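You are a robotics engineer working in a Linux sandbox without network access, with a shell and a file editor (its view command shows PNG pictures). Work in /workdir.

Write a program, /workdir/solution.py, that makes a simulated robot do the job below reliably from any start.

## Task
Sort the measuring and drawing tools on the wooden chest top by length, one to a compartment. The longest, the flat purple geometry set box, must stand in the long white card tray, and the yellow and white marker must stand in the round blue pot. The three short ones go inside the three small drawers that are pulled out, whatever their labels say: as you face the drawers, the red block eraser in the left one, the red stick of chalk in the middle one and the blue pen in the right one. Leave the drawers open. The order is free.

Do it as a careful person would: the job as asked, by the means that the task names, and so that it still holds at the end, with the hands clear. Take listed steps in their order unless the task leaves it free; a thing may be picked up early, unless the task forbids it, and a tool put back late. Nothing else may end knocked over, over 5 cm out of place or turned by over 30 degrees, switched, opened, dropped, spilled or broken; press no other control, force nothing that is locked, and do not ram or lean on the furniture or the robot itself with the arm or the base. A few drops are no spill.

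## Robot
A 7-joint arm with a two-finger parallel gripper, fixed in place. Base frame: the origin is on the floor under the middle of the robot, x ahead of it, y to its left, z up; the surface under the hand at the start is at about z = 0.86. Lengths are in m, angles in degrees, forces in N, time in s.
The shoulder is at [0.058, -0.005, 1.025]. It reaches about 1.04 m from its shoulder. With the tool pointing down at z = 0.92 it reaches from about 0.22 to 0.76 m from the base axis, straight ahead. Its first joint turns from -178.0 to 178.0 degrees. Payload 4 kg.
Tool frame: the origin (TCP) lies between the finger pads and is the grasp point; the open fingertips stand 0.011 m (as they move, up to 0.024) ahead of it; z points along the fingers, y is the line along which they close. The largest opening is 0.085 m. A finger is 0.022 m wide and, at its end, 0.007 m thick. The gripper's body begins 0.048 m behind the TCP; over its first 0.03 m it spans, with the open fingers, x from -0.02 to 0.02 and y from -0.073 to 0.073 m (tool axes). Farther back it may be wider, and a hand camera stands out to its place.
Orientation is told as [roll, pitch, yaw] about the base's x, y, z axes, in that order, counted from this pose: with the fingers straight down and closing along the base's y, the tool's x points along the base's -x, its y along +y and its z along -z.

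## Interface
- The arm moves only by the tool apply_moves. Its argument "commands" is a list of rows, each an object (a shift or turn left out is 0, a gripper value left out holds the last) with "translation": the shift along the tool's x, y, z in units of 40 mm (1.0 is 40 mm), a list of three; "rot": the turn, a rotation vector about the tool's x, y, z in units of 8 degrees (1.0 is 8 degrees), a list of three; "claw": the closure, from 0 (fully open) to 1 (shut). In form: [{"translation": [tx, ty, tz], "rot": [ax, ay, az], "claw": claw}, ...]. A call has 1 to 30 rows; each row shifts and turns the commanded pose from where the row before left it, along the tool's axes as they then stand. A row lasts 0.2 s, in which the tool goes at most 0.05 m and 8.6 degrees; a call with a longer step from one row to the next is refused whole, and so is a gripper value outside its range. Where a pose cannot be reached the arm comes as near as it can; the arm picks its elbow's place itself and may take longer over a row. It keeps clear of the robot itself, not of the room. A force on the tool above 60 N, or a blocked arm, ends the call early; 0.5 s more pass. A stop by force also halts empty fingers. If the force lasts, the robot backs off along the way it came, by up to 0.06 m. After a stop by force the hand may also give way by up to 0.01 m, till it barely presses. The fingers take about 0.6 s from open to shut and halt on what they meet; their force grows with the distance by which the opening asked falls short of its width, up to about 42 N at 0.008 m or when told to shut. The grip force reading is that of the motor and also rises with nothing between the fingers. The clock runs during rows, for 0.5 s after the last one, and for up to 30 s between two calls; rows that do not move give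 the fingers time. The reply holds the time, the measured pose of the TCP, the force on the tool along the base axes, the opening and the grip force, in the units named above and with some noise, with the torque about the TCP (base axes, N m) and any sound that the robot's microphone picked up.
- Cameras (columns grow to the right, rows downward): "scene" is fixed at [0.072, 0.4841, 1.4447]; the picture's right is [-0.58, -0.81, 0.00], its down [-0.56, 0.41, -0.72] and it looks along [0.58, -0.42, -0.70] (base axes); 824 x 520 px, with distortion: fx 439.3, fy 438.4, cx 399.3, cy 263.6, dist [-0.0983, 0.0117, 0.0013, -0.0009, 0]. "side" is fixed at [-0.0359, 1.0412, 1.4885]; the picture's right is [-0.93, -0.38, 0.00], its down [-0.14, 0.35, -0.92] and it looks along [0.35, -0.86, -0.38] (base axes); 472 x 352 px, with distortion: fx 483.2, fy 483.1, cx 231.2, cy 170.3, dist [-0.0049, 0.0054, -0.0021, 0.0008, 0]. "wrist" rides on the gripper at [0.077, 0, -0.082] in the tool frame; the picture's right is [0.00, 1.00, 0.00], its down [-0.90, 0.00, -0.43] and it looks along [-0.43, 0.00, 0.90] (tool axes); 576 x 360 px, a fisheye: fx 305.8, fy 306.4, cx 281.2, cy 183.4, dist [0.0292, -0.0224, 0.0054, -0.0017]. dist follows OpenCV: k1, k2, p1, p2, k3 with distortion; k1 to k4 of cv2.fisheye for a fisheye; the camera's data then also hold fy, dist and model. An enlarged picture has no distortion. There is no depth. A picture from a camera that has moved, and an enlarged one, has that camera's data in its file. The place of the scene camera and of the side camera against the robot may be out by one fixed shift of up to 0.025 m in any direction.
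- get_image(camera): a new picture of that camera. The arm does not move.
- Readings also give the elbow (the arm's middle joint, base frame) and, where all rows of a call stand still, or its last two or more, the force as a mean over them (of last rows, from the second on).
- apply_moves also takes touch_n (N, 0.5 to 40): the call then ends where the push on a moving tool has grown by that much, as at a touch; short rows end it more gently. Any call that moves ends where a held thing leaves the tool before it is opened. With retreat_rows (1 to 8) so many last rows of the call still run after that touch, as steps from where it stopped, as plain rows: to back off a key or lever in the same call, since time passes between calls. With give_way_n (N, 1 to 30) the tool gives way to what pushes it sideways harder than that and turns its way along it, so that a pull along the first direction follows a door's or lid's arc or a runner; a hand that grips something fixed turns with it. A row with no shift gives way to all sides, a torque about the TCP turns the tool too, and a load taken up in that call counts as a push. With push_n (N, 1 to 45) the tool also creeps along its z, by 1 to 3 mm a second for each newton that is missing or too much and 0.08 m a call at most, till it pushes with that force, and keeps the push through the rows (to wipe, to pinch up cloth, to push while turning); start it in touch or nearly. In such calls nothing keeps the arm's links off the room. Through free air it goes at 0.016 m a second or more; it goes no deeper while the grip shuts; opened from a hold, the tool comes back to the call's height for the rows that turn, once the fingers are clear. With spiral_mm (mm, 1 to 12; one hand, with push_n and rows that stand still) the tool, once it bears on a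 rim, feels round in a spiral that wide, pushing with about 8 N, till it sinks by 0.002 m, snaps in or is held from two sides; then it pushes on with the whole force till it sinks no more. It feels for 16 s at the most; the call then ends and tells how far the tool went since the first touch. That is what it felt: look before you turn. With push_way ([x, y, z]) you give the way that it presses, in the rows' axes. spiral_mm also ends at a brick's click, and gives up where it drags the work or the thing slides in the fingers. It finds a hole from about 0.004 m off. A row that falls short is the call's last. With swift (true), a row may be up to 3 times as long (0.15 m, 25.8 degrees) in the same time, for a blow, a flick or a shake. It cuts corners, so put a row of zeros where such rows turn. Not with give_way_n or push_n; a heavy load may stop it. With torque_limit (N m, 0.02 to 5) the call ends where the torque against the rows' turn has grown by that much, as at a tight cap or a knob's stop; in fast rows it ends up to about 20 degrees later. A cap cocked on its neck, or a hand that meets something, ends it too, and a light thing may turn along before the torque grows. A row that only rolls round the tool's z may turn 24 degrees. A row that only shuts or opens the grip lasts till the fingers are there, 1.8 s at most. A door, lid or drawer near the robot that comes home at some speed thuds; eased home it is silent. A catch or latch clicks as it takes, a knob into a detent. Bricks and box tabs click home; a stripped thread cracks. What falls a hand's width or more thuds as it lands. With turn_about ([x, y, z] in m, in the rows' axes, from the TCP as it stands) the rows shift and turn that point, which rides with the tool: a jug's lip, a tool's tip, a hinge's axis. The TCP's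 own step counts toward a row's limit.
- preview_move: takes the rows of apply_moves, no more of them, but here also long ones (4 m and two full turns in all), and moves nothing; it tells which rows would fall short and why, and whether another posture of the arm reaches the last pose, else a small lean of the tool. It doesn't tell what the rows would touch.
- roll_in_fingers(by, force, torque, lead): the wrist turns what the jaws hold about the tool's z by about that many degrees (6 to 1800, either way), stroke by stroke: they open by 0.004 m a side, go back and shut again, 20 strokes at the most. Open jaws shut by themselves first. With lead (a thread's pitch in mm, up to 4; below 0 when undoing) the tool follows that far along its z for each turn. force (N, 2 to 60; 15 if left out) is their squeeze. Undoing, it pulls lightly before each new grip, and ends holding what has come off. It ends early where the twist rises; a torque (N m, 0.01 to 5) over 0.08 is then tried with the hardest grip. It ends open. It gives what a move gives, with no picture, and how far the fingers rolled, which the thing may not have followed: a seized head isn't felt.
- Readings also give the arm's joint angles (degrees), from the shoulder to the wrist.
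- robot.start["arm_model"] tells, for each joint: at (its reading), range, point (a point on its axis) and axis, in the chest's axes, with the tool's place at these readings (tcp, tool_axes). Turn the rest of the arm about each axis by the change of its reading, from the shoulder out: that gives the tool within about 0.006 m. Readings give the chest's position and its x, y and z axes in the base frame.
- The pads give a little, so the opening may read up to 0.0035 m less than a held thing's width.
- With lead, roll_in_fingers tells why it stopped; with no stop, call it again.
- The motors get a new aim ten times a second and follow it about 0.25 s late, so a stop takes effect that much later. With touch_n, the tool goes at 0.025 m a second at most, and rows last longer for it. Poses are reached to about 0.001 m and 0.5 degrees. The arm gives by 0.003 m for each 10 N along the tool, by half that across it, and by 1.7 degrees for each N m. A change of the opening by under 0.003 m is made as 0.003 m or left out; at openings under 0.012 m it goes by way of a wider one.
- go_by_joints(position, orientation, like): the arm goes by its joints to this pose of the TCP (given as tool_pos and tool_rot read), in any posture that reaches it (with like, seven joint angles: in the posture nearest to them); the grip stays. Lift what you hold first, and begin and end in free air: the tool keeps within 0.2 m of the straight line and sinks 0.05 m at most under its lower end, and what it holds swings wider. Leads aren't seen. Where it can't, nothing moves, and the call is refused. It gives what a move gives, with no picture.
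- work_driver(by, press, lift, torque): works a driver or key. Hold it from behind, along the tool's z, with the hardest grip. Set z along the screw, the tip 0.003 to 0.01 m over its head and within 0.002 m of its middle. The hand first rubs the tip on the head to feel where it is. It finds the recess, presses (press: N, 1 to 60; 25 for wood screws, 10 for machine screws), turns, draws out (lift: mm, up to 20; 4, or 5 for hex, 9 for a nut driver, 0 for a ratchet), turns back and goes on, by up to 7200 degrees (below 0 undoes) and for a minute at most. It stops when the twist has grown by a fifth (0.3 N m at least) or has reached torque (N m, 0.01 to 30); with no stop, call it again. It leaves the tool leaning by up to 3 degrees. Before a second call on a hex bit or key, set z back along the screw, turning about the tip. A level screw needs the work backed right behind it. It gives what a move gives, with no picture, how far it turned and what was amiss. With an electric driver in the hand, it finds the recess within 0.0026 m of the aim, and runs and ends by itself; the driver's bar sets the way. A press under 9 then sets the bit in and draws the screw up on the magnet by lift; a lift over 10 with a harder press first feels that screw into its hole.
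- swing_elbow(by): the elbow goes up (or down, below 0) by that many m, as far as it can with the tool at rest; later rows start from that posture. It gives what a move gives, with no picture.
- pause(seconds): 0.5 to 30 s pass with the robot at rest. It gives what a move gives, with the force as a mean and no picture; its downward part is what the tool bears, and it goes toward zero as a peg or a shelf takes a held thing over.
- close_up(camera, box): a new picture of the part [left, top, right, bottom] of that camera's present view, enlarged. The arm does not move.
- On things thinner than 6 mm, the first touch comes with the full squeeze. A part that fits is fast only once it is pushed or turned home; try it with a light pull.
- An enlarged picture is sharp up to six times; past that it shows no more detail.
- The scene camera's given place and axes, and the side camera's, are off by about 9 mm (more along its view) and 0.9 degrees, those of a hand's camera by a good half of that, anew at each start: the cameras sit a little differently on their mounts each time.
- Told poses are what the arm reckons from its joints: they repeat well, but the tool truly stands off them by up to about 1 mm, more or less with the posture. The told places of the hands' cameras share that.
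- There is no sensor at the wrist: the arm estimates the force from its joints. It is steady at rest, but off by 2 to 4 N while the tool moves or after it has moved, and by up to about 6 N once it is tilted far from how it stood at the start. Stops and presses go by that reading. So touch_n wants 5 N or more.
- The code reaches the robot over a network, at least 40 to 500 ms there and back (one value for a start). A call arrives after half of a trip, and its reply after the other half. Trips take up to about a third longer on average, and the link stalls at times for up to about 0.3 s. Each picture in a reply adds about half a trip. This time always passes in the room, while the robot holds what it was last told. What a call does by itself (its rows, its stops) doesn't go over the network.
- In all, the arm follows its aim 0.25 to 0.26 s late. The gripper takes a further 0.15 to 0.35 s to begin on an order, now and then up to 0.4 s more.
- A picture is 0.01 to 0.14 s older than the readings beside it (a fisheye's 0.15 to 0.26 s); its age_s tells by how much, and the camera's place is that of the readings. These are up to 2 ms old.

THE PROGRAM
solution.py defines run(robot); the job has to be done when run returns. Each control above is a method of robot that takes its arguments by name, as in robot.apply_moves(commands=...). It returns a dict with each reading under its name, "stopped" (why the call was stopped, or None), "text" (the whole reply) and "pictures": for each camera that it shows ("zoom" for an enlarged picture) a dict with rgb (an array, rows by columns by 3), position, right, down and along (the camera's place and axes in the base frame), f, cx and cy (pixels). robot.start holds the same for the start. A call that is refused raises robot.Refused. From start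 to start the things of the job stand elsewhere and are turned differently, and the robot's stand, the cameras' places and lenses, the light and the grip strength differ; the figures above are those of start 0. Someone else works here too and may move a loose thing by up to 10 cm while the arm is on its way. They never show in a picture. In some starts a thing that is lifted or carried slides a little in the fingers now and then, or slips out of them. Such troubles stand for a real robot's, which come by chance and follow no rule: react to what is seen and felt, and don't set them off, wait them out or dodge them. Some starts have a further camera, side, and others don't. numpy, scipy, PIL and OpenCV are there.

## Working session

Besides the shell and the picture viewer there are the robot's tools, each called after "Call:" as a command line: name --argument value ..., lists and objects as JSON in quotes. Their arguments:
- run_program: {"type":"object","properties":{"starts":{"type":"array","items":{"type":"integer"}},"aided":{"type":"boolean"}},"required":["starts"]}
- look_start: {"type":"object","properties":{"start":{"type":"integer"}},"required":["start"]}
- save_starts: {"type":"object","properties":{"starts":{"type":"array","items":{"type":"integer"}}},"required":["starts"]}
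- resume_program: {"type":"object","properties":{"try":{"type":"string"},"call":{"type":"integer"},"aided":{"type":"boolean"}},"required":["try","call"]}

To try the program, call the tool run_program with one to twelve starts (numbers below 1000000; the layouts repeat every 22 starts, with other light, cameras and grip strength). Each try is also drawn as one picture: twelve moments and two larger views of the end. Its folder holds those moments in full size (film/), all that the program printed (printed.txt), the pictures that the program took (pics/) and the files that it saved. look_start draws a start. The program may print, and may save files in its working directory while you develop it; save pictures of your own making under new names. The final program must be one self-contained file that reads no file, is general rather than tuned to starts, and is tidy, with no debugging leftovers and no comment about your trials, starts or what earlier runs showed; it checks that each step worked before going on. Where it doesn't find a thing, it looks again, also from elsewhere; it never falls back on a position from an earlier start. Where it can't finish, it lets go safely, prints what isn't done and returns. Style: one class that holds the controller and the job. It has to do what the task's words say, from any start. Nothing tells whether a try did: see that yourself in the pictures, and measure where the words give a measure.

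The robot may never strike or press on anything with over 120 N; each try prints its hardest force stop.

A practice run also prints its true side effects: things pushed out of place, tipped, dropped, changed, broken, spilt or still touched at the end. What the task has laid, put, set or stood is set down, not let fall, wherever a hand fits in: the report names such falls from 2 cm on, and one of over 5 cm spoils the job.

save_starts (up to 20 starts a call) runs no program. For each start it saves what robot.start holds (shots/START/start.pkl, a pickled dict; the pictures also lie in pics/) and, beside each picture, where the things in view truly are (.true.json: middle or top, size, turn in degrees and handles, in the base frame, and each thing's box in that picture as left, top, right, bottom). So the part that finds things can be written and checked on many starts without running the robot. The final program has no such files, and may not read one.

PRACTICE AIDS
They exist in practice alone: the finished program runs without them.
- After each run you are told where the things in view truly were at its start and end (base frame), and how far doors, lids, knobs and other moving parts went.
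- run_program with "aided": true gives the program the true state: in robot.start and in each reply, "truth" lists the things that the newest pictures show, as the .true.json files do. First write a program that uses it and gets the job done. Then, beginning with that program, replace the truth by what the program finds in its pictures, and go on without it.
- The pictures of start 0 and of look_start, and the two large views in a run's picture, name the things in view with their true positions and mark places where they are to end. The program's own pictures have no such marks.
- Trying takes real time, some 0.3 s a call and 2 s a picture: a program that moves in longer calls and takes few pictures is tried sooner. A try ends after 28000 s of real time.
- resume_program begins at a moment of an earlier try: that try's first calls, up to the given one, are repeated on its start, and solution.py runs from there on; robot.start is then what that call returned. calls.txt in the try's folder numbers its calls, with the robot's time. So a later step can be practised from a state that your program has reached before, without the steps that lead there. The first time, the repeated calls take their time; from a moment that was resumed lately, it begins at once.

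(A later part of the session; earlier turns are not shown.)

Call:
run_program --starts '[111,112,113,114,115,116,117,118,119,120,121]'

```text
start 111: the program ran to its end; ended at 601 s after 240 calls; force stops 0; side effects: none; picture: runs/025_start111/film.png
truly, at the start (base frame, m): geometry set middle [0.587, -0.049, 0.872], turned 45.0 degrees; display tray middle [0.656, 0.136, 0.895], turned -45.0 degrees; red chalk middle [0.448, 0.25, 0.865], turned -100.0 degrees; red pompom drawer top [0.509, 0.392, 0.871], turned -45.0 degrees; red eraser middle [0.289, 0.293, 0.865], turned -175.0 degrees; red eraser drawer top [0.42, 0.48, 0.871], turned -45.0 degrees; marker middle [0.17, 0.363, 0.866], turned -83.0 degrees; blue pen pot middle [0.199, 0.52, 0.91], turned 127.0 degrees; blue pen middle [0.355, 0.18, 0.864], turned 65.0 degrees; red chalk drawer top [0.597, 0.303, 0.871], turned -45.0 degrees; pink eraser drawer middle [0.489, 0.549, 1.188], slid to 0.0 (shut 0.0, open 0.12); white eraser drawer middle [0.489, 0.549, 1.263], slid to 0.0 (shut 0.0, open 0.12); yellow eraser drawer middle [0.489, 0.549, 1.113], slid to 0.0 (shut 0.0, open 0.12); pink peg drawer middle [0.401, 0.638, 1.188], slid to 0.0 (shut 0.0, open 0.12); white peg drawer middle [0.401, 0.638, 1.263], slid to 0.0 (shut 0.0, open 0.12); black eraser drawer middle [0.489, 0.549, 1.338], slid to 0.0 (shut 0.0, open 0.12)
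truly, at the end (base frame, m): geometry set middle [0.656, 0.137, 0.964], turned -33.0 degrees; display tray middle [0.657, 0.136, 0.895], turned -45.0 degrees; red chalk middle [0.486, 0.373, 0.876], turned 135.0 degrees; red pompom drawer top [0.509, 0.392, 0.871], turned -45.0 degrees; red eraser middle [0.393, 0.455, 0.877], turned 135.0 degrees; red eraser drawer top [0.42, 0.48, 0.871], turned -45.0 degrees; marker middle [0.185, 0.537, 0.938], turned 47.0 degrees; blue pen pot middle [0.199, 0.519, 0.91], turned 127.0 degrees; blue pen middle [0.584, 0.305, 0.876], turned -21.0 degrees; red chalk drawer top [0.597, 0.304, 0.871], turned -45.0 degrees; pink eraser drawer middle [0.489, 0.549, 1.188], slid to 0.0 (shut 0.0, open 0.12); white eraser drawer middle [0.489, 0.549, 1.263], slid to 0.0 (shut 0.0, open 0.12); pink pompom drawer middle [0.578, 0.461, 1.188], slid to 0.0 (shut 0.0, open 0.12); yellow eraser drawer middle [0.489, 0.549, 1.113], slid to 0.0 (shut 0.0, open 0.12); white pompom drawer middle [0.578, 0.461, 1.263], slid to 0.0 (shut 0.0, open 0.12); yellow pompom drawer middle [0.578, 0.461, 1.113], slid to 0.0 (shut 0.0, open 0.12)
truly, parts that move: pink eraser drawer slides from 0 (shut) to 120 (open) mm: 0 at the start, 0 to 0 on the way, 0 at the end; white eraser drawer slides from 0 (shut) to 120 (open) mm: 0 at the start, 0 to 0 on the way, 0 at the end; yellow eraser drawer slides from 0 (shut) to 120 (open) mm: 0 at the start, 0 to 0 on the way, 0 at the end; pink peg drawer slides from 0 (shut) to 120 (open) mm: 0 at the start, 0 to 0 on the way, 0 at the end; white peg drawer slides from 0 (shut) to 120 (open) mm: 0 at the start, 0 to 0 on the way, 0 at the end; black eraser drawer slides from 0 (shut) to 120 (open) mm: 0 at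 the start, 0 to 0 on the way, 0 at the end; pink pompom drawer slides from 0 (shut) to 120 (open) mm: 0 at the start, 0 to 0 on the way, 0 at the end; yellow pompom drawer slides from 0 (shut) to 120 (open) mm: 0 at the start, 0 to 0 on the way, 0 at the end
Trying again: the chalk slipped out of the fingers.

start 112: the program ran to its end; ended at 642 s after 256 calls; force stops 0; side effects: none; picture: runs/025_start112/film.png
truly, at the start (base frame, m): geometry set middle [0.622, -0.014, 0.872], turned 45.0 degrees; display tray middle [0.804, 0.056, 0.895], turned -123.0 degrees; red chalk middle [0.493, 0.22, 0.865], turned -129.0 degrees; red pompom drawer top [0.544, 0.427, 0.871], turned -45.0 degrees; red eraser middle [0.443, 0.337, 0.865], turned -163.0 degrees; red eraser drawer top [0.455, 0.516, 0.871], turned -45.0 degrees; marker middle [0.335, 0.361, 0.866], turned -23.0 degrees; blue pen pot middle [0.206, 0.459, 0.91], turned 134.0 degrees; blue pen middle [0.369, 0.214, 0.864], turned -134.0 degrees; red chalk drawer top [0.632, 0.339, 0.871], turned -45.0 degrees
truly, at the end (base frame, m): geometry set middle [0.804, 0.056, 0.964], turned 57.0 degrees; display tray middle [0.804, 0.056, 0.895], turned -123.0 degrees; red chalk middle [0.523, 0.407, 0.876], turned -45.0 degrees; red pompom drawer top [0.544, 0.427, 0.871], turned -45.0 degrees; red eraser middle [0.428, 0.489, 0.877], turned -45.0 degrees; red eraser drawer top [0.455, 0.516, 0.871], turned -45.0 degrees; marker middle [0.192, 0.476, 0.938], turned -109.0 degrees; blue pen pot middle [0.206, 0.459, 0.91], turned 134.0 degrees; blue pen middle [0.621, 0.346, 0.876], turned 159.0 degrees; red chalk drawer top [0.632, 0.339, 0.871], turned -45.0 degrees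; pink eraser drawer middle [0.524, 0.585, 1.188], slid to 0.0 (shut 0.0, open 0.12); white eraser drawer middle [0.524, 0.585, 1.263], slid to 0.0 (shut 0.0, open 0.12); pink pompom drawer middle [0.613, 0.496, 1.188], slid to 0.0 (shut 0.0, open 0.12); yellow eraser drawer middle [0.524, 0.585, 1.113], slid to 0.0 (shut 0.0, open 0.12); white pompom drawer middle [0.613, 0.496, 1.263], slid to 0.0 (shut 0.0, open 0.12); yellow pompom drawer middle [0.613, 0.496, 1.113], slid to 0.0 (shut 0.0, open 0.12)
truly, parts that move: yellow chalk drawer slides from 0 (shut) to 120 (open) mm: 0 at the start, 0 to 0 on the way, 0 at the end; pink chalk drawer slides from 0 (shut) to 120 (open) mm: 0 at the start, 0 to 0 on the way, 0 at the end; yellow magnet drawer slides from 0 (shut) to 120 (open) mm: 0 at the start, 0 to 0 on the way, 0 at the end; green chalk drawer slides from 0 (shut) to 120 (open) mm: 0 at the start, 0 to 0 on the way, 0 at the end; pink magnet drawer slides from 0 (shut) to 120 (open) mm: 0 at the start, 0 to 0 on the way, 0 at the end; green magnet drawer slides from 0 (shut) to 120 (open) mm: 0 at the start, 0 to 0 on the way, 0 at the end; white chalk drawer slides from 0 (shut) to 120 (open) mm: 0 at the start, 0 to 0 on the way, 0 at the end; yellow eraser drawer slides from 0 (shut) to 120 (open) mm: 0 at the start, 0 to 0 on the way, 0 at the end

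start 113: the program ran to its end; ended at 693 s after 296 calls; force stops 0; side effects: none; picture: runs/025_start113/film.png
truly, at the start (base frame, m): geometry set middle [0.587, -0.049, 0.872], turned 45.0 degrees; display tray middle [0.698, 0.082, 0.895], turned 156.0 degrees; red chalk middle [0.464, 0.178, 0.865], turned 143.0 degrees; red pompom drawer top [0.508, 0.392, 0.871], turned -45.0 degrees; red eraser middle [0.437, 0.27, 0.865], turned 97.0 degrees; red eraser drawer top [0.42, 0.48, 0.871], turned -45.0 degrees; marker middle [0.29, 0.331, 0.866], turned -134.0 degrees; blue pen pot middle [0.189, 0.505, 0.91], turned 54.0 degrees; blue pen middle [0.382, 0.141, 0.864], turned 53.0 degrees; red chalk drawer top [0.597, 0.304, 0.871], turned -45.0 degrees; red pompom drawer middle [0.493, 0.376, 0.888], slid to 0.12 (shut 0.0, open 0.12); red eraser drawer middle [0.404, 0.465, 0.888], slid to 0.12 (shut 0.0, open 0.12); pink pompom drawer middle [0.577, 0.461, 1.188], slid to 0.0 (shut 0.0, open 0.12); yellow pompom drawer middle [0.577, 0.461, 1.113], slid to 0.0 (shut 0.0, open 0.12); pink eraser drawer middle [0.489, 0.549, 1.188], slid to 0.0 (shut 0.0, open 0.12); yellow eraser drawer middle [0.489, 0.549, 1.113], slid to 0.0 (shut 0.0, open 0.12)
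truly, at the end (base frame, m): geometry set middle [0.701, 0.081, 0.964], turned -24.0 degrees; display tray middle [0.698, 0.082, 0.895], turned 156.0 degrees; red chalk middle [0.489, 0.369, 0.876], turned 135.0 degrees; red pompom drawer top [0.508, 0.392, 0.871], turned -45.0 degrees; red eraser middle [0.399, 0.46, 0.877], turned 135.0 degrees; red eraser drawer top [0.42, 0.48, 0.871], turned -45.0 degrees; marker middle [0.18, 0.523, 0.938], turned 29.0 degrees; blue pen pot middle [0.189, 0.505, 0.91], turned 54.0 degrees; blue pen middle [0.583, 0.31, 0.876], turned -21.0 degrees; red chalk drawer top [0.597, 0.304, 0.871], turned -45.0 degrees; pink eraser drawer middle [0.489, 0.549, 1.188], slid to 0.0 (shut 0.0, open 0.12); white eraser drawer middle [0.489, 0.549, 1.263], slid to 0.0 (shut 0.0, open 0.12); pink pompom drawer middle [0.577, 0.461, 1.188], slid to 0.0 (shut 0.0, open 0.12); yellow eraser drawer middle [0.489, 0.549, 1.113], slid to 0.0 (shut 0.0, open 0.12); white pompom drawer middle [0.577, 0.461, 1.263], slid to 0.0 (shut 0.0, open 0.12); yellow pompom drawer middle [0.577, 0.461, 1.113], slid to 0.0 (shut 0.0, open 0.12)
truly, parts that move: red pompom drawer slides from 0 (shut) to 120 (open) mm: 120 at the start, 119.9 to 120 on the way, 119.9 at the end; red eraser drawer slides from 0 (shut) to 120 (open) mm: 120 at the start, 120 to 120 on the way, 120 at the end; pink pompom drawer slides from 0 (shut) to 120 (open) mm: 0 at the start, 0 to 0 on the way, 0 at the end; yellow pompom drawer slides from 0 (shut) to 120 (open) mm: 0 at the start, 0 to 0 on the way, 0 at the end; pink eraser drawer slides from 0 (shut) to 120 (open) mm: 0 at the start, 0 to 0 on the way, 0 at the end; yellow eraser drawer slides from 0 (shut) to 120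 (open) mm: 0 at the start, 0 to 0 on the way, 0 at the end; white pompom drawer slides from 0 (shut) to 120 (open) mm: 0 at the start, 0 to 0 on the way, 0 at the end; pink chalk drawer slides from 0 (shut) to 120 (open) mm: 0 at the start, 0 to 0 on the way, 0 at the end
Trying again: there is no clear way to take or shift the pen.
Trying again: there is no clear way to take or shift the pen.
Trying again: there is no clear way to take or shift the pen.
Trying again: there is no clear way to take or shift the pen.
Trying again: there is no clear way to take or shift the pen.
Trying again: there is no clear way to take or shift the pen.

start 114: the program ran to its end; ended at 649 s after 262 calls; force stops 0; side effects: none; picture: runs/025_start114/film.png
truly, at the start (base frame, m): geometry set middle [0.622, -0.014, 0.872], turned 45.0 degrees; display tray middle [0.82, 0.027, 0.895], turned 119.0 degrees; red chalk middle [0.464, 0.24, 0.865], turned -152.0 degrees; red pompom drawer top [0.544, 0.427, 0.871], turned -45.0 degrees; red eraser middle [0.416, 0.368, 0.865], turned 78.0 degrees; red eraser drawer top [0.456, 0.516, 0.871], turned -45.0 degrees; marker middle [0.171, 0.498, 0.866], turned 47.0 degrees; blue pen pot middle [0.26, 0.374, 0.91], turned -179.0 degrees; blue pen middle [0.359, 0.21, 0.864], turned 48.0 degrees; red chalk drawer top [0.632, 0.339, 0.871], turned -45.0 degrees
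truly, at the end (base frame, m): geometry set middle [0.824, 0.023, 0.964], turned -37.0 degrees; display tray middle [0.82, 0.027, 0.895], turned 119.0 degrees; red chalk middle [0.524, 0.407, 0.876], turned -45.0 degrees; red pompom drawer top [0.544, 0.427, 0.871], turned -45.0 degrees; red eraser middle [0.436, 0.494, 0.877], turned 135.0 degrees; red eraser drawer top [0.456, 0.516, 0.871], turned -45.0 degrees; marker middle [0.247, 0.39, 0.937], turned 31.0 degrees; blue pen pot middle [0.259, 0.374, 0.91], turned -179.0 degrees; blue pen middle [0.62, 0.34, 0.876], turned -21.0 degrees; red chalk drawer top [0.632, 0.339, 0.871], turned -45.0 degrees; pink eraser drawer middle [0.525, 0.585, 1.188], slid to 0.0 (shut 0.0, open 0.12); white eraser drawer middle [0.525, 0.585, 1.263], slid to 0.0 (shut 0.0, open 0.12); pink pompom drawer middle [0.613, 0.496, 1.188], slid to 0.0 (shut 0.0, open 0.12); yellow eraser drawer middle [0.525, 0.585, 1.113], slid to 0.0 (shut 0.0, open 0.12); white pompom drawer middle [0.613, 0.496, 1.263], slid to 0.0 (shut 0.0, open 0.12); yellow eraser middle [0.523, 0.588, 1.102], turned -65.0 degrees
truly, parts that move: red chalk drawer slides from 0 (shut) to 120 (open) mm: 120 at the start, 119.9 to 120 on the way, 119.9 at the end; yellow chalk drawer slides from 0 (shut) to 120 (open) mm: 0 at the start, 0 to 0 on the way, 0 at the end; yellow magnet drawer slides from 0 (shut) to 120 (open) mm: 0 at the start, 0 to 0 on the way, 0 at the end; red pompom drawer slides from 0 (shut) to 120 (open) mm: 120 at the start, 119.9 to 120 on the way, 119.9 at the end; green chalk drawer slides from 0 (shut) to 120 (open) mm: 0 at the start, 0 to 0 on the way, 0 at the end; pink chalk drawer slides from 0 (shut) to 120 (open) mm: 0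 at the start, 0 to 0 on the way, 0 at the end; pink magnet drawer slides from 0 (shut) to 120 (open) mm: 0 at the start, 0 to 0 on the way, 0 at the end; white magnet drawer slides from 0 (shut) to 120 (open) mm: 0 at the start, 0 to 0 on the way, 0 at the end

start 115: the program ran to its end; ended at 617 s after 260 calls; force stops 0; side effects: none; picture: runs/025_start115/film.png
truly, at the start (base frame, m): geometry set middle [0.587, -0.049, 0.872], turned 45.0 degrees; display tray middle [0.699, 0.108, 0.895], turned -50.0 degrees; red chalk middle [0.448, 0.178, 0.865], turned 44.0 degrees; red pompom drawer top [0.508, 0.392, 0.871], turned -45.0 degrees; red eraser middle [0.329, 0.343, 0.865], turned 32.0 degrees; red eraser drawer top [0.42, 0.48, 0.871], turned -45.0 degrees; marker middle [0.206, 0.385, 0.866], turned 31.0 degrees; blue pen pot middle [0.165, 0.56, 0.91], turned -52.0 degrees; blue pen middle [0.313, 0.245, 0.864], turned 28.0 degrees; red chalk drawer top [0.597, 0.304, 0.871], turned -45.0 degrees; white eraser drawer middle [0.489, 0.549, 1.263], slid to 0.0 (shut 0.0, open 0.12); white pompom drawer middle [0.577, 0.461, 1.263], slid to 0.0 (shut 0.0, open 0.12); black eraser drawer middle [0.489, 0.549, 1.338], slid to 0.0 (shut 0.0, open 0.12); black pompom drawer middle [0.577, 0.461, 1.338], slid to 0.0 (shut 0.0, open 0.12); pink eraser drawer middle [0.489, 0.549, 1.188], slid to 0.0 (shut 0.0, open 0.12); pink pompom drawer middle [0.577, 0.461, 1.188], slid to 0.0 (shut 0.0, open 0.12)
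truly, at the end (base frame, m): geometry set middle [0.703, 0.106, 0.964], turned -26.0 degrees; display tray middle [0.699, 0.108, 0.895], turned -50.0 degrees; red chalk middle [0.489, 0.372, 0.876], turned 134.0 degrees; red pompom drawer top [0.509, 0.392, 0.871], turned -45.0 degrees; red eraser middle [0.4, 0.46, 0.877], turned -45.0 degrees; red eraser drawer top [0.42, 0.481, 0.871], turned -45.0 degrees; marker middle [0.168, 0.583, 0.938], turned 153.0 degrees; blue pen pot middle [0.165, 0.56, 0.91], turned -52.0 degrees; blue pen middle [0.585, 0.307, 0.876], turned -21.0 degrees; red chalk drawer top [0.597, 0.304, 0.871], turned -45.0 degrees; pink eraser drawer middle [0.489, 0.549, 1.188], slid to 0.0 (shut 0.0, open 0.12); white eraser drawer middle [0.489, 0.549, 1.263], slid to 0.0 (shut 0.0, open 0.12); pink pompom drawer middle [0.577, 0.461, 1.188], slid to 0.0 (shut 0.0, open 0.12); yellow eraser drawer middle [0.489, 0.549, 1.113], slid to 0.0 (shut 0.0, open 0.12); white pompom drawer middle [0.577, 0.461, 1.263], slid to 0.0 (shut 0.0, open 0.12); yellow pompom drawer middle [0.577, 0.461, 1.113], slid to 0.0 (shut 0.0, open 0.12)
truly, parts that move: white eraser drawer slides from 0 (shut) to 120 (open) mm: 0 at the start, 0 to 0 on the way, 0 at the end; white pompom drawer slides from 0 (shut) to 120 (open) mm: 0 at the start, 0 to 0 on the way, 0 at the end; black eraser drawer slides from 0 (shut) to 120 (open) mm: 0 at the start, 0 to 0 on the way, 0 at the end; black pompom drawer slides from 0 (shut) to 120 (open) mm: 0 at the start, 0 to 0 on the way, 0 at the end; pink eraser drawer slides from 0 (shut) to 120 (open) mm: 0 at the start, 0 to 0 on the way, 0 at the end; pink pompom drawer slides from 0 (shut) to 120 (open) mm: 0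 at the start, 0 to 0 on the way, 0 at the end; yellow pompom drawer slides from 0 (shut) to 120 (open) mm: 0 at the start, 0 to 0 on the way, 0 at the end; pink chalk drawer slides from 0 (shut) to 120 (open) mm: 0 at the start, 0 to 0 on the way, 0 at the end
Trying again: the chalk slipped out of the fingers.
Trying again: the marker slipped out of the fingers.

start 116: the program ran to its end; ended at 571 s after 228 calls; force stops 0; side effects: none; picture: runs/025_start116/film.png
truly, at the start (base frame, m): geometry set middle [0.622, -0.014, 0.872], turned 45.0 degrees; display tray middle [0.742, 0.095, 0.895], turned 132.0 degrees; red chalk middle [0.515, 0.225, 0.865], turned 101.0 degrees; red pompom drawer top [0.544, 0.427, 0.871], turned -45.0 degrees; red eraser middle [0.363, 0.354, 0.865], turned 161.0 degrees; red eraser drawer top [0.455, 0.516, 0.871], turned -45.0 degrees; marker middle [0.116, 0.504, 0.866], turned -163.0 degrees; blue pen pot middle [0.215, 0.407, 0.91], turned -9.0 degrees; blue pen middle [0.394, 0.232, 0.864], turned 59.0 degrees; red chalk drawer top [0.632, 0.339, 0.871], turned -45.0 degrees
truly, at the end (base frame, m): geometry set middle [0.744, 0.095, 0.964], turned -24.0 degrees; display tray middle [0.742, 0.095, 0.895], turned 132.0 degrees; red chalk middle [0.525, 0.408, 0.876], turned 133.0 degrees; red pompom drawer top [0.544, 0.427, 0.871], turned -45.0 degrees; red eraser middle [0.432, 0.491, 0.877], turned -45.0 degrees; red eraser drawer top [0.455, 0.516, 0.871], turned -45.0 degrees; marker middle [0.199, 0.426, 0.939], turned -143.0 degrees; blue pen pot middle [0.215, 0.407, 0.91], turned -9.0 degrees; blue pen middle [0.62, 0.339, 0.876], turned -22.0 degrees; red chalk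 drawer top [0.632, 0.339, 0.871], turned -45.0 degrees; pink eraser drawer middle [0.524, 0.585, 1.188], slid to 0.0 (shut 0.0, open 0.12); white eraser drawer middle [0.524, 0.585, 1.263], slid to 0.0 (shut 0.0, open 0.12); pink pompom drawer middle [0.613, 0.496, 1.188], slid to 0.0 (shut 0.0, open 0.12); yellow eraser drawer middle [0.524, 0.585, 1.113], slid to 0.0 (shut 0.0, open 0.12); white pompom drawer middle [0.613, 0.496, 1.263], slid to 0.0 (shut 0.0, open 0.12); yellow pompom drawer middle [0.613, 0.496, 1.113], slid to 0.0 (shut 0.0, open 0.12)
truly, parts that move: yellow chalk drawer slides from 0 (shut) to 120 (open) mm: 0 at the start, 0 to 0 on the way, 0 at the end; pink chalk drawer slides from 0 (shut) to 120 (open) mm: 0 at the start, 0 to 0 on the way, 0 at the end; green chalk drawer slides from 0 (shut) to 120 (open) mm: 0 at the start, 0 to 0 on the way, 0 at the end; yellow magnet drawer slides from 0 (shut) to 120 (open) mm: 0 at the start, 0 to 0 on the way, 0 at the end; pink magnet drawer slides from 0 (shut) to 120 (open) mm: 0 at the start, 0 to 0 on the way, 0 at the end; white chalk drawer slides from 0 (shut) to 120 (open) mm: 0 at the start, 0 to 0 on the way, 0 at the end; green magnet drawer slides from 0 (shut) to 120 (open) mm: 0 at the start, 0 to 0 on the way, 0 at the end; yellow eraser drawer slides from 0 (shut) to 120 (open) mm: 0 at the start, 0 to 0 on the way, 0 at the end
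Skipping a look: the arm left its route (it found no way there; nothing moved).

start 117: the program ran to its end; ended at 545 s after 226 calls; force stops 0; side effects: none; picture: runs/025_start117/film.png
truly, at the start (base frame, m): geometry set middle [0.587, -0.049, 0.872], turned 45.0 degrees; display tray middle [0.656, 0.137, 0.895], turned -45.0 degrees; red chalk middle [0.437, 0.16, 0.865], turned -11.0 degrees; red eraser middle [0.358, 0.277, 0.865], turned -28.0 degrees; marker middle [0.174, 0.533, 0.866], turned -33.0 degrees; blue pen pot middle [0.283, 0.509, 0.91], turned 19.0 degrees; blue pen middle [0.361, 0.149, 0.864], turned 46.0 degrees
truly, at the end (base frame, m): geometry set middle [0.656, 0.139, 0.964], turned -21.0 degrees; display tray middle [0.656, 0.137, 0.895], turned -45.0 degrees; red chalk middle [0.489, 0.374, 0.876], turned 135.0 degrees; red pompom drawer top [0.508, 0.392, 0.871], turned -45.0 degrees; red eraser middle [0.4, 0.463, 0.877], turned -45.0 degrees; red eraser drawer top [0.42, 0.48, 0.871], turned -45.0 degrees; marker middle [0.275, 0.53, 0.938], turned -155.0 degrees; blue pen pot middle [0.283, 0.509, 0.91], turned 19.0 degrees; blue pen middle [0.585, 0.308, 0.876], turned -21.0 degrees; red chalk drawer top [0.597, 0.304, 0.871], turned -45.0 degrees; pink eraser drawer middle [0.489, 0.549, 1.188], slid to 0.0 (shut 0.0, open 0.12); white eraser drawer middle [0.489, 0.549, 1.263], slid to 0.0 (shut 0.0, open 0.12); pink pompom drawer middle [0.577, 0.461, 1.188], slid to 0.0 (shut 0.0, open 0.12); yellow eraser drawer middle [0.489, 0.549, 1.113], slid to 0.0 (shut 0.0, open 0.12); white pompom drawer middle [0.577, 0.461, 1.263], slid to 0.0 (shut 0.0, open 0.12); yellow pompom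 drawer middle [0.577, 0.461, 1.113], slid to 0.0 (shut 0.0, open 0.12)
truly, parts that move: red chalk drawer slides from 0 (shut) to 120 (open) mm: 120 at the start, 120 to 120 on the way, 120 at the end; yellow magnet drawer slides from 0 (shut) to 120 (open) mm: 0 at the start, 0 to 0 on the way, 0 at the end; pink magnet drawer slides from 0 (shut) to 120 (open) mm: 0 at the start, 0 to 0 on the way, 0 at the end; yellow chalk drawer slides from 0 (shut) to 120 (open) mm: 0 at the start, 0 to 0 on the way, 0 at the end; pink chalk drawer slides from 0 (shut) to 120 (open) mm: 0 at the start, 0 to 0 on the way, 0 at the end; green magnet drawer slides from 0 (shut) to 120 (open) mm: 0 at the start, 0 to 0 on the way, 0 at the end; white magnet drawer slides from 0 (shut) to 120 (open) mm: 0 at the start, 0 to 0 on the way, 0 at the end; white chalk drawer slides from 0 (shut) to 120 (open) mm: 0 at the start, 0 to 0 on the way, 0 at the end

start 118: the program ran to its end; ended at 1015 s after 349 calls; force stops 1, the hardest at 60 N; side effects: none; picture: runs/025_start118/film.png
truly, at the start (base frame, m): geometry set middle [0.622, -0.014, 0.872], turned 45.0 degrees; display tray middle [0.781, 0.089, 0.895], turned -68.0 degrees; red chalk middle [0.464, 0.209, 0.865], turned 23.0 degrees; red pompom drawer top [0.544, 0.427, 0.871], turned -45.0 degrees; red eraser middle [0.426, 0.3, 0.865], turned -42.0 degrees; marker middle [0.136, 0.476, 0.866], turned -144.0 degrees; blue pen pot middle [0.222, 0.562, 0.91], turned -126.0 degrees; blue pen middle [0.385, 0.193, 0.864], turned 72.0 degrees; red chalk drawer top [0.632, 0.339, 0.871], turned -45.0 degrees; green thread reel middle [0.141, 0.636, 0.878], turned -45.0 degrees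; red eraser drawer middle [0.439, 0.5, 0.888], slid to 0.12 (shut 0.0, open 0.12); pink peg drawer middle [0.436, 0.673, 1.188], slid to 0.0 (shut 0.0, open 0.12); yellow peg drawer middle [0.436, 0.673, 1.113], slid to 0.0 (shut 0.0, open 0.12); pink eraser drawer middle [0.524, 0.585, 1.188], slid to 0.0 (shut 0.0, open 0.12); yellow eraser drawer middle [0.524, 0.585, 1.113], slid to 0.0 (shut 0.0, open 0.12); white peg drawer middle [0.436, 0.673, 1.263], slid to 0.0 (shut 0.0, open 0.12)
truly, at the end (base frame, m): geometry set middle [0.783, 0.087, 0.964], turned -32.0 degrees; display tray middle [0.781, 0.089, 0.895], turned -68.0 degrees; red chalk middle [0.524, 0.405, 0.876], turned 135.0 degrees; red pompom drawer top [0.544, 0.427, 0.871], turned -45.0 degrees; red eraser middle [0.428, 0.49, 0.877], turned -45.0 degrees; red eraser drawer top [0.455, 0.516, 0.871], turned -45.0 degrees; marker middle [0.218, 0.582, 0.937], turned 15.0 degrees; blue pen pot middle [0.222, 0.561, 0.91], turned -126.0 degrees; blue pen middle [0.639, 0.329, 0.876], turned 111.0 degrees; red chalk drawer top [0.632, 0.339, 0.871], turned -45.0 degrees; pink eraser drawer middle [0.524, 0.585, 1.188], slid to 0.0 (shut 0.0, open 0.12); white eraser drawer middle [0.524, 0.585, 1.263], slid to 0.0 (shut 0.0, open 0.12); pink pompom drawer middle [0.613, 0.496, 1.188], slid to 0.0 (shut 0.0, open 0.12); yellow eraser drawer middle [0.524, 0.585, 1.113], slid to 0.0 (shut 0.0, open 0.12); white pompom drawer middle [0.613, 0.496, 1.263], slid to 0.0 (shut 0.0, open 0.12); yellow pompom drawer middle [0.613, 0.496, 1.113], slid to 0.0 (shut 0.0, open 0.12)
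truly, parts that move: red eraser drawer slides from 0 (shut) to 120 (open) mm: 120 at the start, 119.9 to 120 on the way, 119.9 at the end; pink peg drawer slides from 0 (shut) to 120 (open) mm: 0 at the start, 0 to 0 on the way, 0 at the end; yellow peg drawer slides from 0 (shut) to 120 (open) mm: 0 at the start, 0 to 0 on the way, 0 at the end; pink eraser drawer slides from 0 (shut) to 120 (open) mm: 0 at the start, 0 to 0 on the way, 0 at the end; yellow eraser drawer slides from 0 (shut) to 120 (open) mm: 0 at the start, 0 to 0 on the way, 0 at the end; white peg drawer slides from 0 (shut) to 120 (open) mm: 0 at the start, 0 to 0 on the way, 0 at the end; red pompom drawer slides from 0 (shut) to 120 (open) mm: 120 at the start, 119.9 to 120 on the way, 119.9 at the end; yellow pompom drawer slides from 0 (shut) to 120 (open) mm: 0 at the start, 0 to 0 on the way, 0 at the end
Trying again: the pen is not where it was.
Trying again: there is no clear route for the arm.
Skipping a look: there is no clear route for the arm.
Skipping a look: there is no clear route for the arm.
Skipping a look: there is no clear route for the arm.
Skipping a look: there is no clear route for the arm.
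Skipping a look: there is no clear route for the arm.
Skipping a look: there is no clear route for the arm.
Skipping a look: there is no clear route for the arm.
Skipping a look: there is no clear route for the arm.
Skipping a look: there is no clear route for the arm.
Skipping a look: there is no clear route for the arm.
Skipping a look: there is no clear route for the arm.
Skipping a look: there is no clear route for the arm.
Skipping a look: there is no clear route for the arm.
Skipping a look: there is no clear route for the arm.
Trying again: the pen was not found.
Trying again: there is no clear route for the arm.
Skipping a look: there is no clear route for the arm.
Skipping a look: there is no clear route for the arm.
Skipping a look: there is no clear route for the arm.
Skipping a look: there is no clear route for the arm.
Skipping a look: there is no clear route for the arm.
Skipping a look: there is no clear route for the arm.
Skipping a look: there is no clear route for the arm.
Skipping a look: there is no clear route for the arm.
Skipping a look: there is no clear route for the arm.
Skipping a look: there is no clear route for the arm.
Skipping a look: there is no clear route for the arm.
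Skipping a look: there is no clear route for the arm.
Trying again: the marker was not found.
Trying again: there is no clear route for the arm.
Skipping a look: there is no clear route for the arm.
Skipping a look: there is no clear route for the arm.
Skipping a look: there is no clear route for the arm.
Trying again: the marker is not where it was.
Trying again: the arm left its route (the force on the tool passed its limit at 60 N (the readings are from after the stop); the commanded pose is now the measured one).
Skipping a look: there is no clear route for the arm.

start 119: the program ran to its end; ended at 654 s after 266 calls; force stops 0; side effects: none; picture: runs/025_start119/film.png
truly, at the start (base frame, m): geometry set middle [0.587, -0.049, 0.872], turned 45.0 degrees; display tray middle [0.747, 0.054, 0.895], turned -30.0 degrees; red chalk middle [0.448, 0.162, 0.865], turned 140.0 degrees; red pompom drawer top [0.509, 0.392, 0.871], turned -45.0 degrees; red eraser middle [0.345, 0.337, 0.865], turned -139.0 degrees; red eraser drawer top [0.42, 0.48, 0.871], turned -45.0 degrees; marker middle [0.269, 0.308, 0.866], turned -165.0 degrees; blue pen pot middle [0.187, 0.563, 0.91], turned 34.0 degrees; blue pen middle [0.357, 0.226, 0.864], turned 132.0 degrees; red chalk drawer top [0.597, 0.303, 0.871], turned -45.0 degrees; pink peg drawer middle [0.401, 0.638, 1.188], slid to 0.0 (shut 0.0, open 0.12); pink eraser drawer middle [0.489, 0.549, 1.188], slid to 0.0 (shut 0.0, open 0.12); yellow peg drawer middle [0.401, 0.638, 1.113], slid to 0.0 (shut 0.0, open 0.12); yellow eraser drawer middle [0.489, 0.549, 1.113], slid to 0.0 (shut 0.0, open 0.12); white peg drawer middle [0.401, 0.638, 1.263], slid to 0.0 (shut 0.0, open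 0.12); red eraser drawer middle [0.404, 0.464, 0.888], slid to 0.12 (shut 0.0, open 0.12)
truly, at the end (base frame, m): geometry set middle [0.748, 0.054, 0.964], turned -30.0 degrees; display tray middle [0.747, 0.054, 0.895], turned -30.0 degrees; red chalk middle [0.485, 0.375, 0.876], turned 135.0 degrees; red pompom drawer top [0.509, 0.392, 0.871], turned -45.0 degrees; red eraser middle [0.398, 0.46, 0.877], turned 135.0 degrees; red eraser drawer top [0.42, 0.48, 0.871], turned -45.0 degrees; marker middle [0.173, 0.583, 0.939], turned -116.0 degrees; blue pen pot middle [0.187, 0.563, 0.91], turned 34.0 degrees; blue pen middle [0.584, 0.305, 0.876], turned -21.0 degrees; red chalk drawer top [0.597, 0.304, 0.871], turned -45.0 degrees; pink eraser drawer middle [0.489, 0.549, 1.188], slid to 0.0 (shut 0.0, open 0.12); white eraser drawer middle [0.489, 0.549, 1.263], slid to 0.0 (shut 0.0, open 0.12); pink pompom drawer middle [0.578, 0.461, 1.188], slid to 0.0 (shut 0.0, open 0.12); yellow eraser drawer middle [0.489, 0.549, 1.113], slid to 0.0 (shut 0.0, open 0.12); white pompom drawer middle [0.578, 0.461, 1.263], slid to 0.0 (shut 0.0, open 0.12); yellow pompom drawer middle [0.578, 0.461, 1.113], slid to 0.0 (shut 0.0, open 0.12)
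truly, parts that move: pink peg drawer slides from 0 (shut) to 120 (open) mm: 0 at the start, 0 to 0 on the way, 0 at the end; pink eraser drawer slides from 0 (shut) to 120 (open) mm: 0 at the start, 0 to 0 on the way, 0 at the end; yellow peg drawer slides from 0 (shut) to 120 (open) mm: 0 at the start, 0 to 0 on the way, 0 at the end; yellow eraser drawer slides from 0 (shut) to 120 (open) mm: 0 at the start, 0 to 0 on the way, 0 at the end; white peg drawer slides from 0 (shut) to 120 (open) mm: 0 at the start, 0 to 0 on the way, 0 at the end; red eraser drawer slides from 0 (shut) to 120 (open) mm: 120 at the start, 120 to 120 on the way, 120 at the end; white eraser drawer slides from 0 (shut) to 120 (open) mm: 0 at the start, 0 to 0 on the way, 0 at the end; pink pompom drawer slides from 0 (shut) to 120 (open) mm: 0 at the start, 0 to 0 on the way, 0 at the end
Trying again: the chalk slipped out of the fingers.

start 120: the program ran to its end; ended at 616 s after 255 calls; force stops 0; side effects: none; picture: runs/025_start120/film.png
truly, at the start (base frame, m): geometry set middle [0.38, -0.4, 0.872], turned 0.0 degrees; display tray middle [0.55, -0.403, 0.895], turned 86.0 degrees; red chalk middle [0.412, -0.131, 0.865], turned 133.0 degrees; red eraser middle [0.438, 0.059, 0.865], turned 135.0 degrees; red eraser drawer top [0.637, 0.092, 0.871], turned -90.0 degrees; marker middle [0.463, 0.162, 0.866], turned 125.0 degrees; blue pen pot middle [0.424, 0.359, 0.91], turned 89.0 degrees; blue pen middle [0.375, -0.048, 0.864], turned -71.0 degrees; red chalk drawer top [0.637, -0.158, 0.871], turned -90.0 degrees; green thread reel middle [0.5, 0.4, 0.878], turned -90.0 degrees; red eraser drawer middle [0.614, 0.092, 0.888], slid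 to 0.12 (shut 0.0, open 0.12); pink peg drawer middle [0.734, 0.217, 1.188], slid to 0.0 (shut 0.0, open 0.12); yellow peg drawer middle [0.734, 0.217, 1.113], slid to 0.0 (shut 0.0, open 0.12); pink eraser drawer middle [0.734, 0.092, 1.188], slid to 0.0 (shut 0.0, open 0.12); yellow eraser drawer middle [0.734, 0.092, 1.113], slid to 0.0 (shut 0.0, open 0.12); white peg drawer middle [0.734, 0.217, 1.263], slid to 0.0 (shut 0.0, open 0.12)
truly, at the end (base frame, m): geometry set middle [0.549, -0.404, 0.964], turned -82.0 degrees; display tray middle [0.55, -0.403, 0.895], turned 86.0 degrees; red chalk middle [0.608, -0.036, 0.876], turned 91.0 degrees; red pompom drawer top [0.637, -0.033, 0.871], turned -90.0 degrees; red eraser middle [0.607, 0.091, 0.877], turned -90.0 degrees; red eraser drawer top [0.637, 0.092, 0.871], turned -90.0 degrees; marker middle [0.437, 0.357, 0.932], turned -70.0 degrees; blue pen pot middle [0.424, 0.359, 0.91], turned 89.0 degrees; blue pen middle [0.635, -0.146, 0.876], turned 114.0 degrees; red chalk drawer top [0.637, -0.158, 0.871], turned -90.0 degrees; pink pompom drawer middle [0.734, -0.033, 1.188], slid to 0.0 (shut 0.0, open 0.12); white pompom drawer middle [0.734, -0.033, 1.263], slid to 0.0 (shut 0.0, open 0.12); pink eraser drawer middle [0.734, 0.092, 1.188], slid to 0.0 (shut 0.0, open 0.12); yellow pompom drawer middle [0.734, -0.033, 1.113], slid to 0.0 (shut 0.0, open 0.12); white eraser drawer middle [0.734, 0.092, 1.263], slid to 0.0 (shut 0.0, open 0.12); yellow eraser drawer middle [0.734, 0.092, 1.113], slid to 0.0 (shut 0.0, open 0.12)
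truly, parts that move: red eraser drawer slides from 0 (shut) to 120 (open) mm: 120 at the start, 120 to 120 on the way, 120 at the end; pink peg drawer slides from 0 (shut) to 120 (open) mm: 0 at the start, 0 to 0 on the way, 0 at the end; yellow peg drawer slides from 0 (shut) to 120 (open) mm: 0 at the start, 0 to 0 on the way, 0 at the end; pink eraser drawer slides from 0 (shut) to 120 (open) mm: 0 at the start, 0 to 0 on the way, 0 at the end; yellow eraser drawer slides from 0 (shut) to 120 (open) mm: 0 at the start, 0 to 0 on the way, 0 at the end; white peg drawer slides from 0 (shut) to 120 (open) mm: 0 at the start, 0 to 0 on the way, 0 at the end; red pompom drawer slides from 0 (shut) to 120 (open) mm: 120 at the start, 119.9 to 120 on the way, 119.9 at the end; yellow pompom drawer slides from 0 (shut) to 120 (open) mm: 0 at the start, 0 to 0 on the way, 0 at the end

start 121: the program ran to its end; ended at 698 s after 268 calls; force stops 0; side effects: none; picture: runs/025_start121/film.png
truly, at the start (base frame, m): geometry set middle [0.587, -0.049, 0.872], turned 45.0 degrees; display tray middle [0.738, 0.075, 0.895], turned -40.0 degrees; red chalk middle [0.461, 0.183, 0.865], turned 33.0 degrees; red pompom drawer top [0.508, 0.392, 0.871], turned -45.0 degrees; red eraser middle [0.391, 0.312, 0.865], turned -57.0 degrees; red eraser drawer top [0.42, 0.48, 0.871], turned -45.0 degrees; marker middle [0.273, 0.328, 0.866], turned 80.0 degrees; blue pen pot middle [0.162, 0.448, 0.91], turned -21.0 degrees; blue pen middle [0.338, 0.174, 0.864], turned 21.0 degrees; red chalk drawer top [0.597, 0.304, 0.871], turned -45.0 degrees; red eraser drawer middle [0.404, 0.465, 0.888], slid to 0.12 (shut 0.0, open 0.12); pink eraser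 drawer middle [0.489, 0.549, 1.188], slid to 0.0 (shut 0.0, open 0.12); yellow eraser drawer middle [0.489, 0.549, 1.113], slid to 0.0 (shut 0.0, open 0.12); red pompom drawer middle [0.493, 0.376, 0.888], slid to 0.12 (shut 0.0, open 0.12); pink pompom drawer middle [0.577, 0.461, 1.188], slid to 0.0 (shut 0.0, open 0.12); yellow pompom drawer middle [0.577, 0.461, 1.113], slid to 0.0 (shut 0.0, open 0.12)
truly, at the end (base frame, m): geometry set middle [0.756, 0.066, 0.964], turned -29.0 degrees; display tray middle [0.74, 0.075, 0.895], turned -40.0 degrees; red chalk middle [0.489, 0.373, 0.876], turned -45.0 degrees; red pompom drawer top [0.508, 0.392, 0.871], turned -45.0 degrees; red eraser middle [0.396, 0.456, 0.877], turned -45.0 degrees; red eraser drawer top [0.42, 0.48, 0.871], turned -45.0 degrees; marker middle [0.145, 0.461, 0.938], turned -120.0 degrees; blue pen pot middle [0.162, 0.448, 0.91], turned -21.0 degrees; blue pen middle [0.585, 0.307, 0.876], turned -21.0 degrees; red chalk drawer top [0.597, 0.304, 0.871], turned -45.0 degrees; pink eraser drawer middle [0.489, 0.549, 1.188], slid to 0.0 (shut 0.0, open 0.12); white eraser drawer middle [0.489, 0.549, 1.263], slid to 0.0 (shut 0.0, open 0.12); yellow eraser drawer middle [0.489, 0.549, 1.113], slid to 0.0 (shut 0.0, open 0.12); pink pompom drawer middle [0.577, 0.461, 1.188], slid to 0.0 (shut 0.0, open 0.12); white pompom drawer middle [0.577, 0.461, 1.263], slid to 0.0 (shut 0.0, open 0.12); black eraser drawer middle [0.489, 0.549, 1.338], slid to 0.0 (shut 0.0, open 0.12)
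truly, parts that move: red eraser drawer slides from 0 (shut) to 120 (open) mm: 120 at the start, 119.9 to 120 on the way, 119.9 at the end; pink eraser drawer slides from 0 (shut) to 120 (open) mm: 0 at the start, 0 to 0 on the way, 0 at the end; yellow eraser drawer slides from 0 (shut) to 120 (open) mm: 0 at the start, 0 to 0 on the way, 0 at the end; red pompom drawer slides from 0 (shut) to 120 (open) mm: 120 at the start, 119.9 to 120 on the way, 119.9 at the end; pink pompom drawer slides from 0 (shut) to 120 (open) mm: 0 at the start, 0 to 0 on the way, 0 at the end; yellow pompom drawer slides from 0 (shut) to 120 (open) mm: 0 at the start, 0 to 0 on the way, 0 at the end; green pompom drawer slides from 0 (shut) to 120 (open) mm: 0 at the start, 0 to 0 on the way, 0 at the end; yellow chalk drawer slides from 0 (shut) to 120 (open) mm: 0 at the start, 0 to 0 on the way, 0 at the end
Trying again: the eraser is not where it was.
Trying again: the marker slipped out of the fingers.
Skipping a look: there is no clear route for the arm.
```

View /workdir/runs/025_start118/film.png

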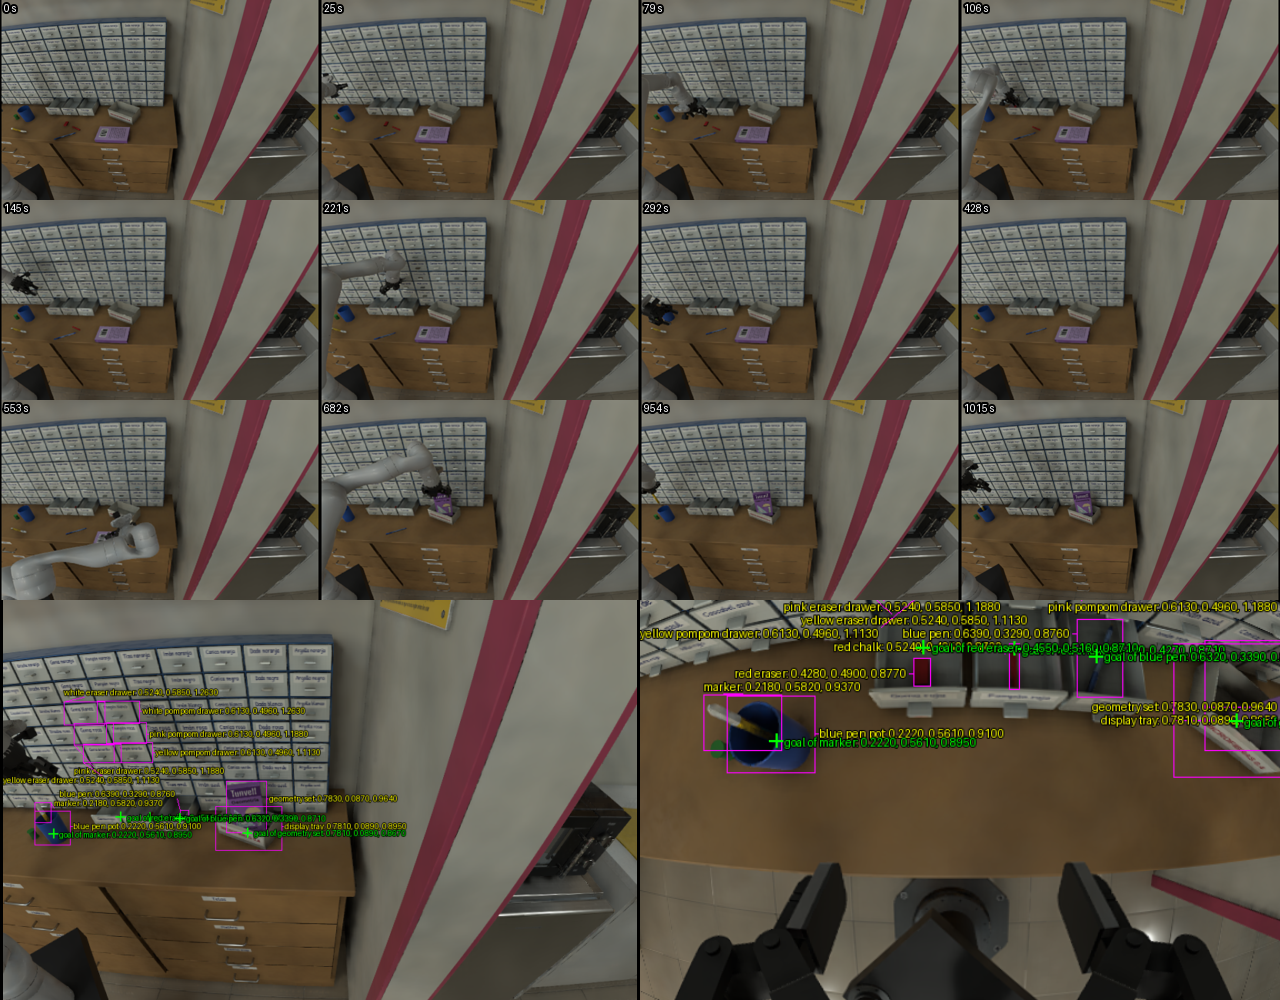

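```bash
cd /workdir && cat dev/load.py dev/events.py dev/sum.sh dev/ov.py dev/res.py; ls runs/025_start118/pics | wc -l; grep -n -i "stop\|refus" runs/025_start118/calls.txt | head
```

```text
import sys,types,os
import numpy as np
np.set_printoptions(precision=4,suppress=True,linewidth=200)
src=''.join(open('/workdir/src/'+f).read() for f in sorted(os.listdir('/workdir/src')) if f[1]=='_')
exec(compile(src,'sol','exec'))
from common import *
def true_chest(s):
    T={**truth(s%22)}; o,a=frame(T); return shift(*o,0.86)@turn('z',np.degrees(a))@shift(0.035)
PAL={'wood':(40,90,140),'grey':(170,170,170),'red':(0,0,255),'yellow':(0,255,255),'green':(0,255,0),'blue':(255,80,0),'purple':(255,0,255)}
def labels(v):
    im=np.zeros(v.valid.shape+(3,),np.uint8)
    for k,c in PAL.items(): im[v.masks[k]]=c
    im[~v.valid]//=3
    return im
def bgr(v): return np.clip(v.rgb[:,:,::-1]*1.3,0,255).astype(np.uint8).copy()
def rec(run):
    f=open(f'/workdir/runs/{run}/rec.pkl','rb'); R=[]
    while True:
        try: R.append(pickle.load(f))
        except EOFError: return R
class Fake:
    Refused=ValueError
    def __init__(s,st): s.start=st; s.cur=st
    def pause(s,seconds): return s.cur
    def get_image(s,camera): return s.pic
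def replay_views(run,which=None):
    R=rec(run); r=Fake(R[0][3]); S=Sorter(r); V=[]
    for n,name,kw,rep in R[1:]:
        if 't' in rep: r.cur=rep
        if name=='get_image' and kw['camera']=='wrist' and (which is None or which(n,len(V))):
            r.pic=rep; v=S.look(); v.tool=S.tool; v.n=n; v.opening=S.opening; v.truth=rep.get('truth'); V.append(v)
    return S,V
NAMES={BOX:'geometry set',TRAY:'display tray',POT:'blue pen pot',PEN:'blue pen',CHALK:'red chalk',ERASER:'red eraser',MARKER:'marker',REEL:'green thread reel'}
def err(name,pose,T):
    t=T.get(NAMES[name])
    if pose is None: return 'NONE'
    if t is None: return '?'
    e=(pose[:3,3]-t['centre'])*1000; a=(heading(pose[:3,0])-t['yaw']-(0 if name==TRAY else 90)+90)%180-90
    return '%.1f,%.1f,%.1f'%tuple(e)+('' if name in (POT,REEL) else '/%.0f'%a)
import glob
_R={}
def restore(run,path):
    """Sorter in a snapshot's state, whose next look gives the next recorded picture"""
    if run not in _R: _R.clear(); _R[run]=rec(run)
    R=_R[run]; n0=int(os.path.basename(path).split('_')[1]); r=Fake(R[0][3]); S=Sorter(r); S.__dict__.update(pickle.load(open(path,'rb'))); S.T={}
    for n,name,kw,rep in R:
        if 't' in rep: r.cur=rep
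        for t in rep.get('truth') or []: S.T[t['name']]=t
        if n>n0 and name=='get_image': r.pic=rep; S.n=n; break
    return S
def states(run,tag): return sorted(glob.glob(f'/workdir/runs/{run}/state_*_{tag}.pkl'))
def locates(run,name):
    """for each locate of the thing after the first: (Sorter before it, views, log line, truth)"""
    L=open(f'/workdir/runs/{run}/log.txt').read().split('\n'); pics=[]; last=0
    for l in L:
        if l.startswith('#'): last=int(l.split()[1])
        if 'get_image' in l: pics.append(last)
        if l.startswith('@ locate '+name):
            k=int(l[len('@ locate '+name):].split()[0]); f=f'/workdir/runs/{run}/state_{last:03d}_locate.pkl'
            if not os.path.exists(f): continue
            S=restore(run,f); R=_R[run]; V=[]; u=set(S.unsure)
            for n in pics[len(pics)-k:]:
                S.robot.cur=R[n-1][3]; S.robot.pic=R[n][3]; v=S.look(); v.n=n; V.append(v)
            S.unsure=u; T={}
            for r in R[:last+1]:
                for t in r[3].get('truth') or []: T[t['name']]=t
            yield S,V,l,T
def crop(v,im,c,r):
    x,y=project(v,np.array(c)).astype(int); im=np.pad(im,((r,r),(r,r),(0,0))); return im[max(y,0):max(y,0)+2*r,max(x,0):max(x,0)+2*r]
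def draw(v,im,name,p,col): cv2.polylines(im,[(outline(v,transform(p,hull_points(name)))*16).astype(np.int32)],True,col,1,cv2.LINE_AA,4)
"""lists moves of things that are not held, slides in the hand and slips (aided runs)"""
import sys; sys.path.insert(0,'/workdir/dev')
from load import *
for run in sys.argv[1:]:
    run=os.path.basename(run); s=int(run.split('start')[1].split('_')[0]); C=inverse(true_chest(s)); R=rec(run); P={}; H={}; held=False; print(run); t0=0; tool=None
    for n,name,kw,r in R:
        if 'tool_pos' in r:
            prev=tool; tool=shift(*r["tool_pos"]) @ turn("xyz", r["tool_rot"]) @ DOWN; t=r['t']; was=held; held=r['gripper_force']>3 and r['gripper_width']<0.03
            if held and not was: t0=t
            if r['stopped'] and 'as much as' not in r['stopped'] and (was or 'left the tool' not in r['stopped']): print('   #%d t%.1f (held %.1f)'%(n,t,t-t0),name,r['stopped'][:60],r.get('heard',''),transform(C,tool[:3,3]).round(3))
        for k in r.get('truth') or []:
            if k['name'] not in NAMES.values(): continue
            c=np.array(k['centre']); h=transform(inverse(tool),c); nm=k['name']
            if nm in P and norm(c-P[nm])>0.004 and norm(h-H[nm])>0.003:
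                print('   #%d t%.1f'%(n,t),name[:2],nm,'HELD%.1f'%(t-t0) if held else '',transform(C,P[nm]).round(3),'->',transform(C,c).round(3),k['yaw'],k['tilt'],'inhand',(H[nm]*1000).round(),(h*1000).round())
            P[nm]=c; H[nm]=h
for r in "$@"; do echo "== $r"; grep "PRINT\|=====\|FORCED\|locate.*True\|put False" $r/log.txt | awk '/=====/{s=1} s' | grep -v "no clear way to look" | sed 's/@ //; s/PRINT //; s/Trying again: //; s/geometry set/box/; s/  */ /g; s/\. / /g; s/\.\]/]/g' | cut -c1-100 | uniq -c | sed 's/^ *1 //' | head -${N:-60} | tr '\n' '|' | sed 's/===== /\n/g'; echo; done
"""overlay of the believed things on pictures: ov.py COLS WIDTH RUN call# ... (uses the last state before the call)"""
import sys; sys.path.insert(0,'/workdir/dev')
from load import *
from mont import mont
import load
ims=[]
for a in sys.argv[3:]:
    if '_' in a: run=a; continue
    n=int(a); f=max((f for f in states(run,'*') if int(os.path.basename(f).split('_')[1])<=n),key=lambda f:int(os.path.basename(f).split('_')[1]))
    S=restore(run,f); R=load._R[run]; S.robot.cur=R[n-1][3]; S.robot.pic=R[n][3]; S.unsure=set(); v=S.look(); im=bgr(v)
    for m,p in S.things.items():
        if m==S.held: p=S.tool@S.in_hand
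        P=transform(p,hull_points(m))
        if transform(inverse(v.pose),P)[:,2].min()>0.01: cv2.polylines(im,[outline(v,P).astype(np.int32)],True,(0,0,255) if m in S.unsure else (0,255,0))
    im[~v.valid]//=2; cv2.putText(im,a,(5,32),0,1,(0,255,255),2); ims.append(im)
mont(ims,'/workdir/viz/m.jpg',int(sys.argv[1]),int(sys.argv[2]))
"""builds solution.py for resuming: res.py RUN CALL NAME ..."""
import sys,pickle,base64,glob,os
a=sys.argv[1:]; D={}
for run,n,name in zip(a[::3],a[1::3],a[2::3]):
    b=open(glob.glob('/workdir/runs/%s/state_%03d_pick.pkl'%(run,int(n)))[0],'rb').read()
    D[tuple(map(float,pickle.loads(b)['joints']))]=({'box':'geometry set'}.get(name,name),base64.b64encode(b).decode())
os.system('sh /workdir/mk.sh t7.py'); open('/workdir/solution.py','a').write('\nSTATE=%r\n'%D)
160
```

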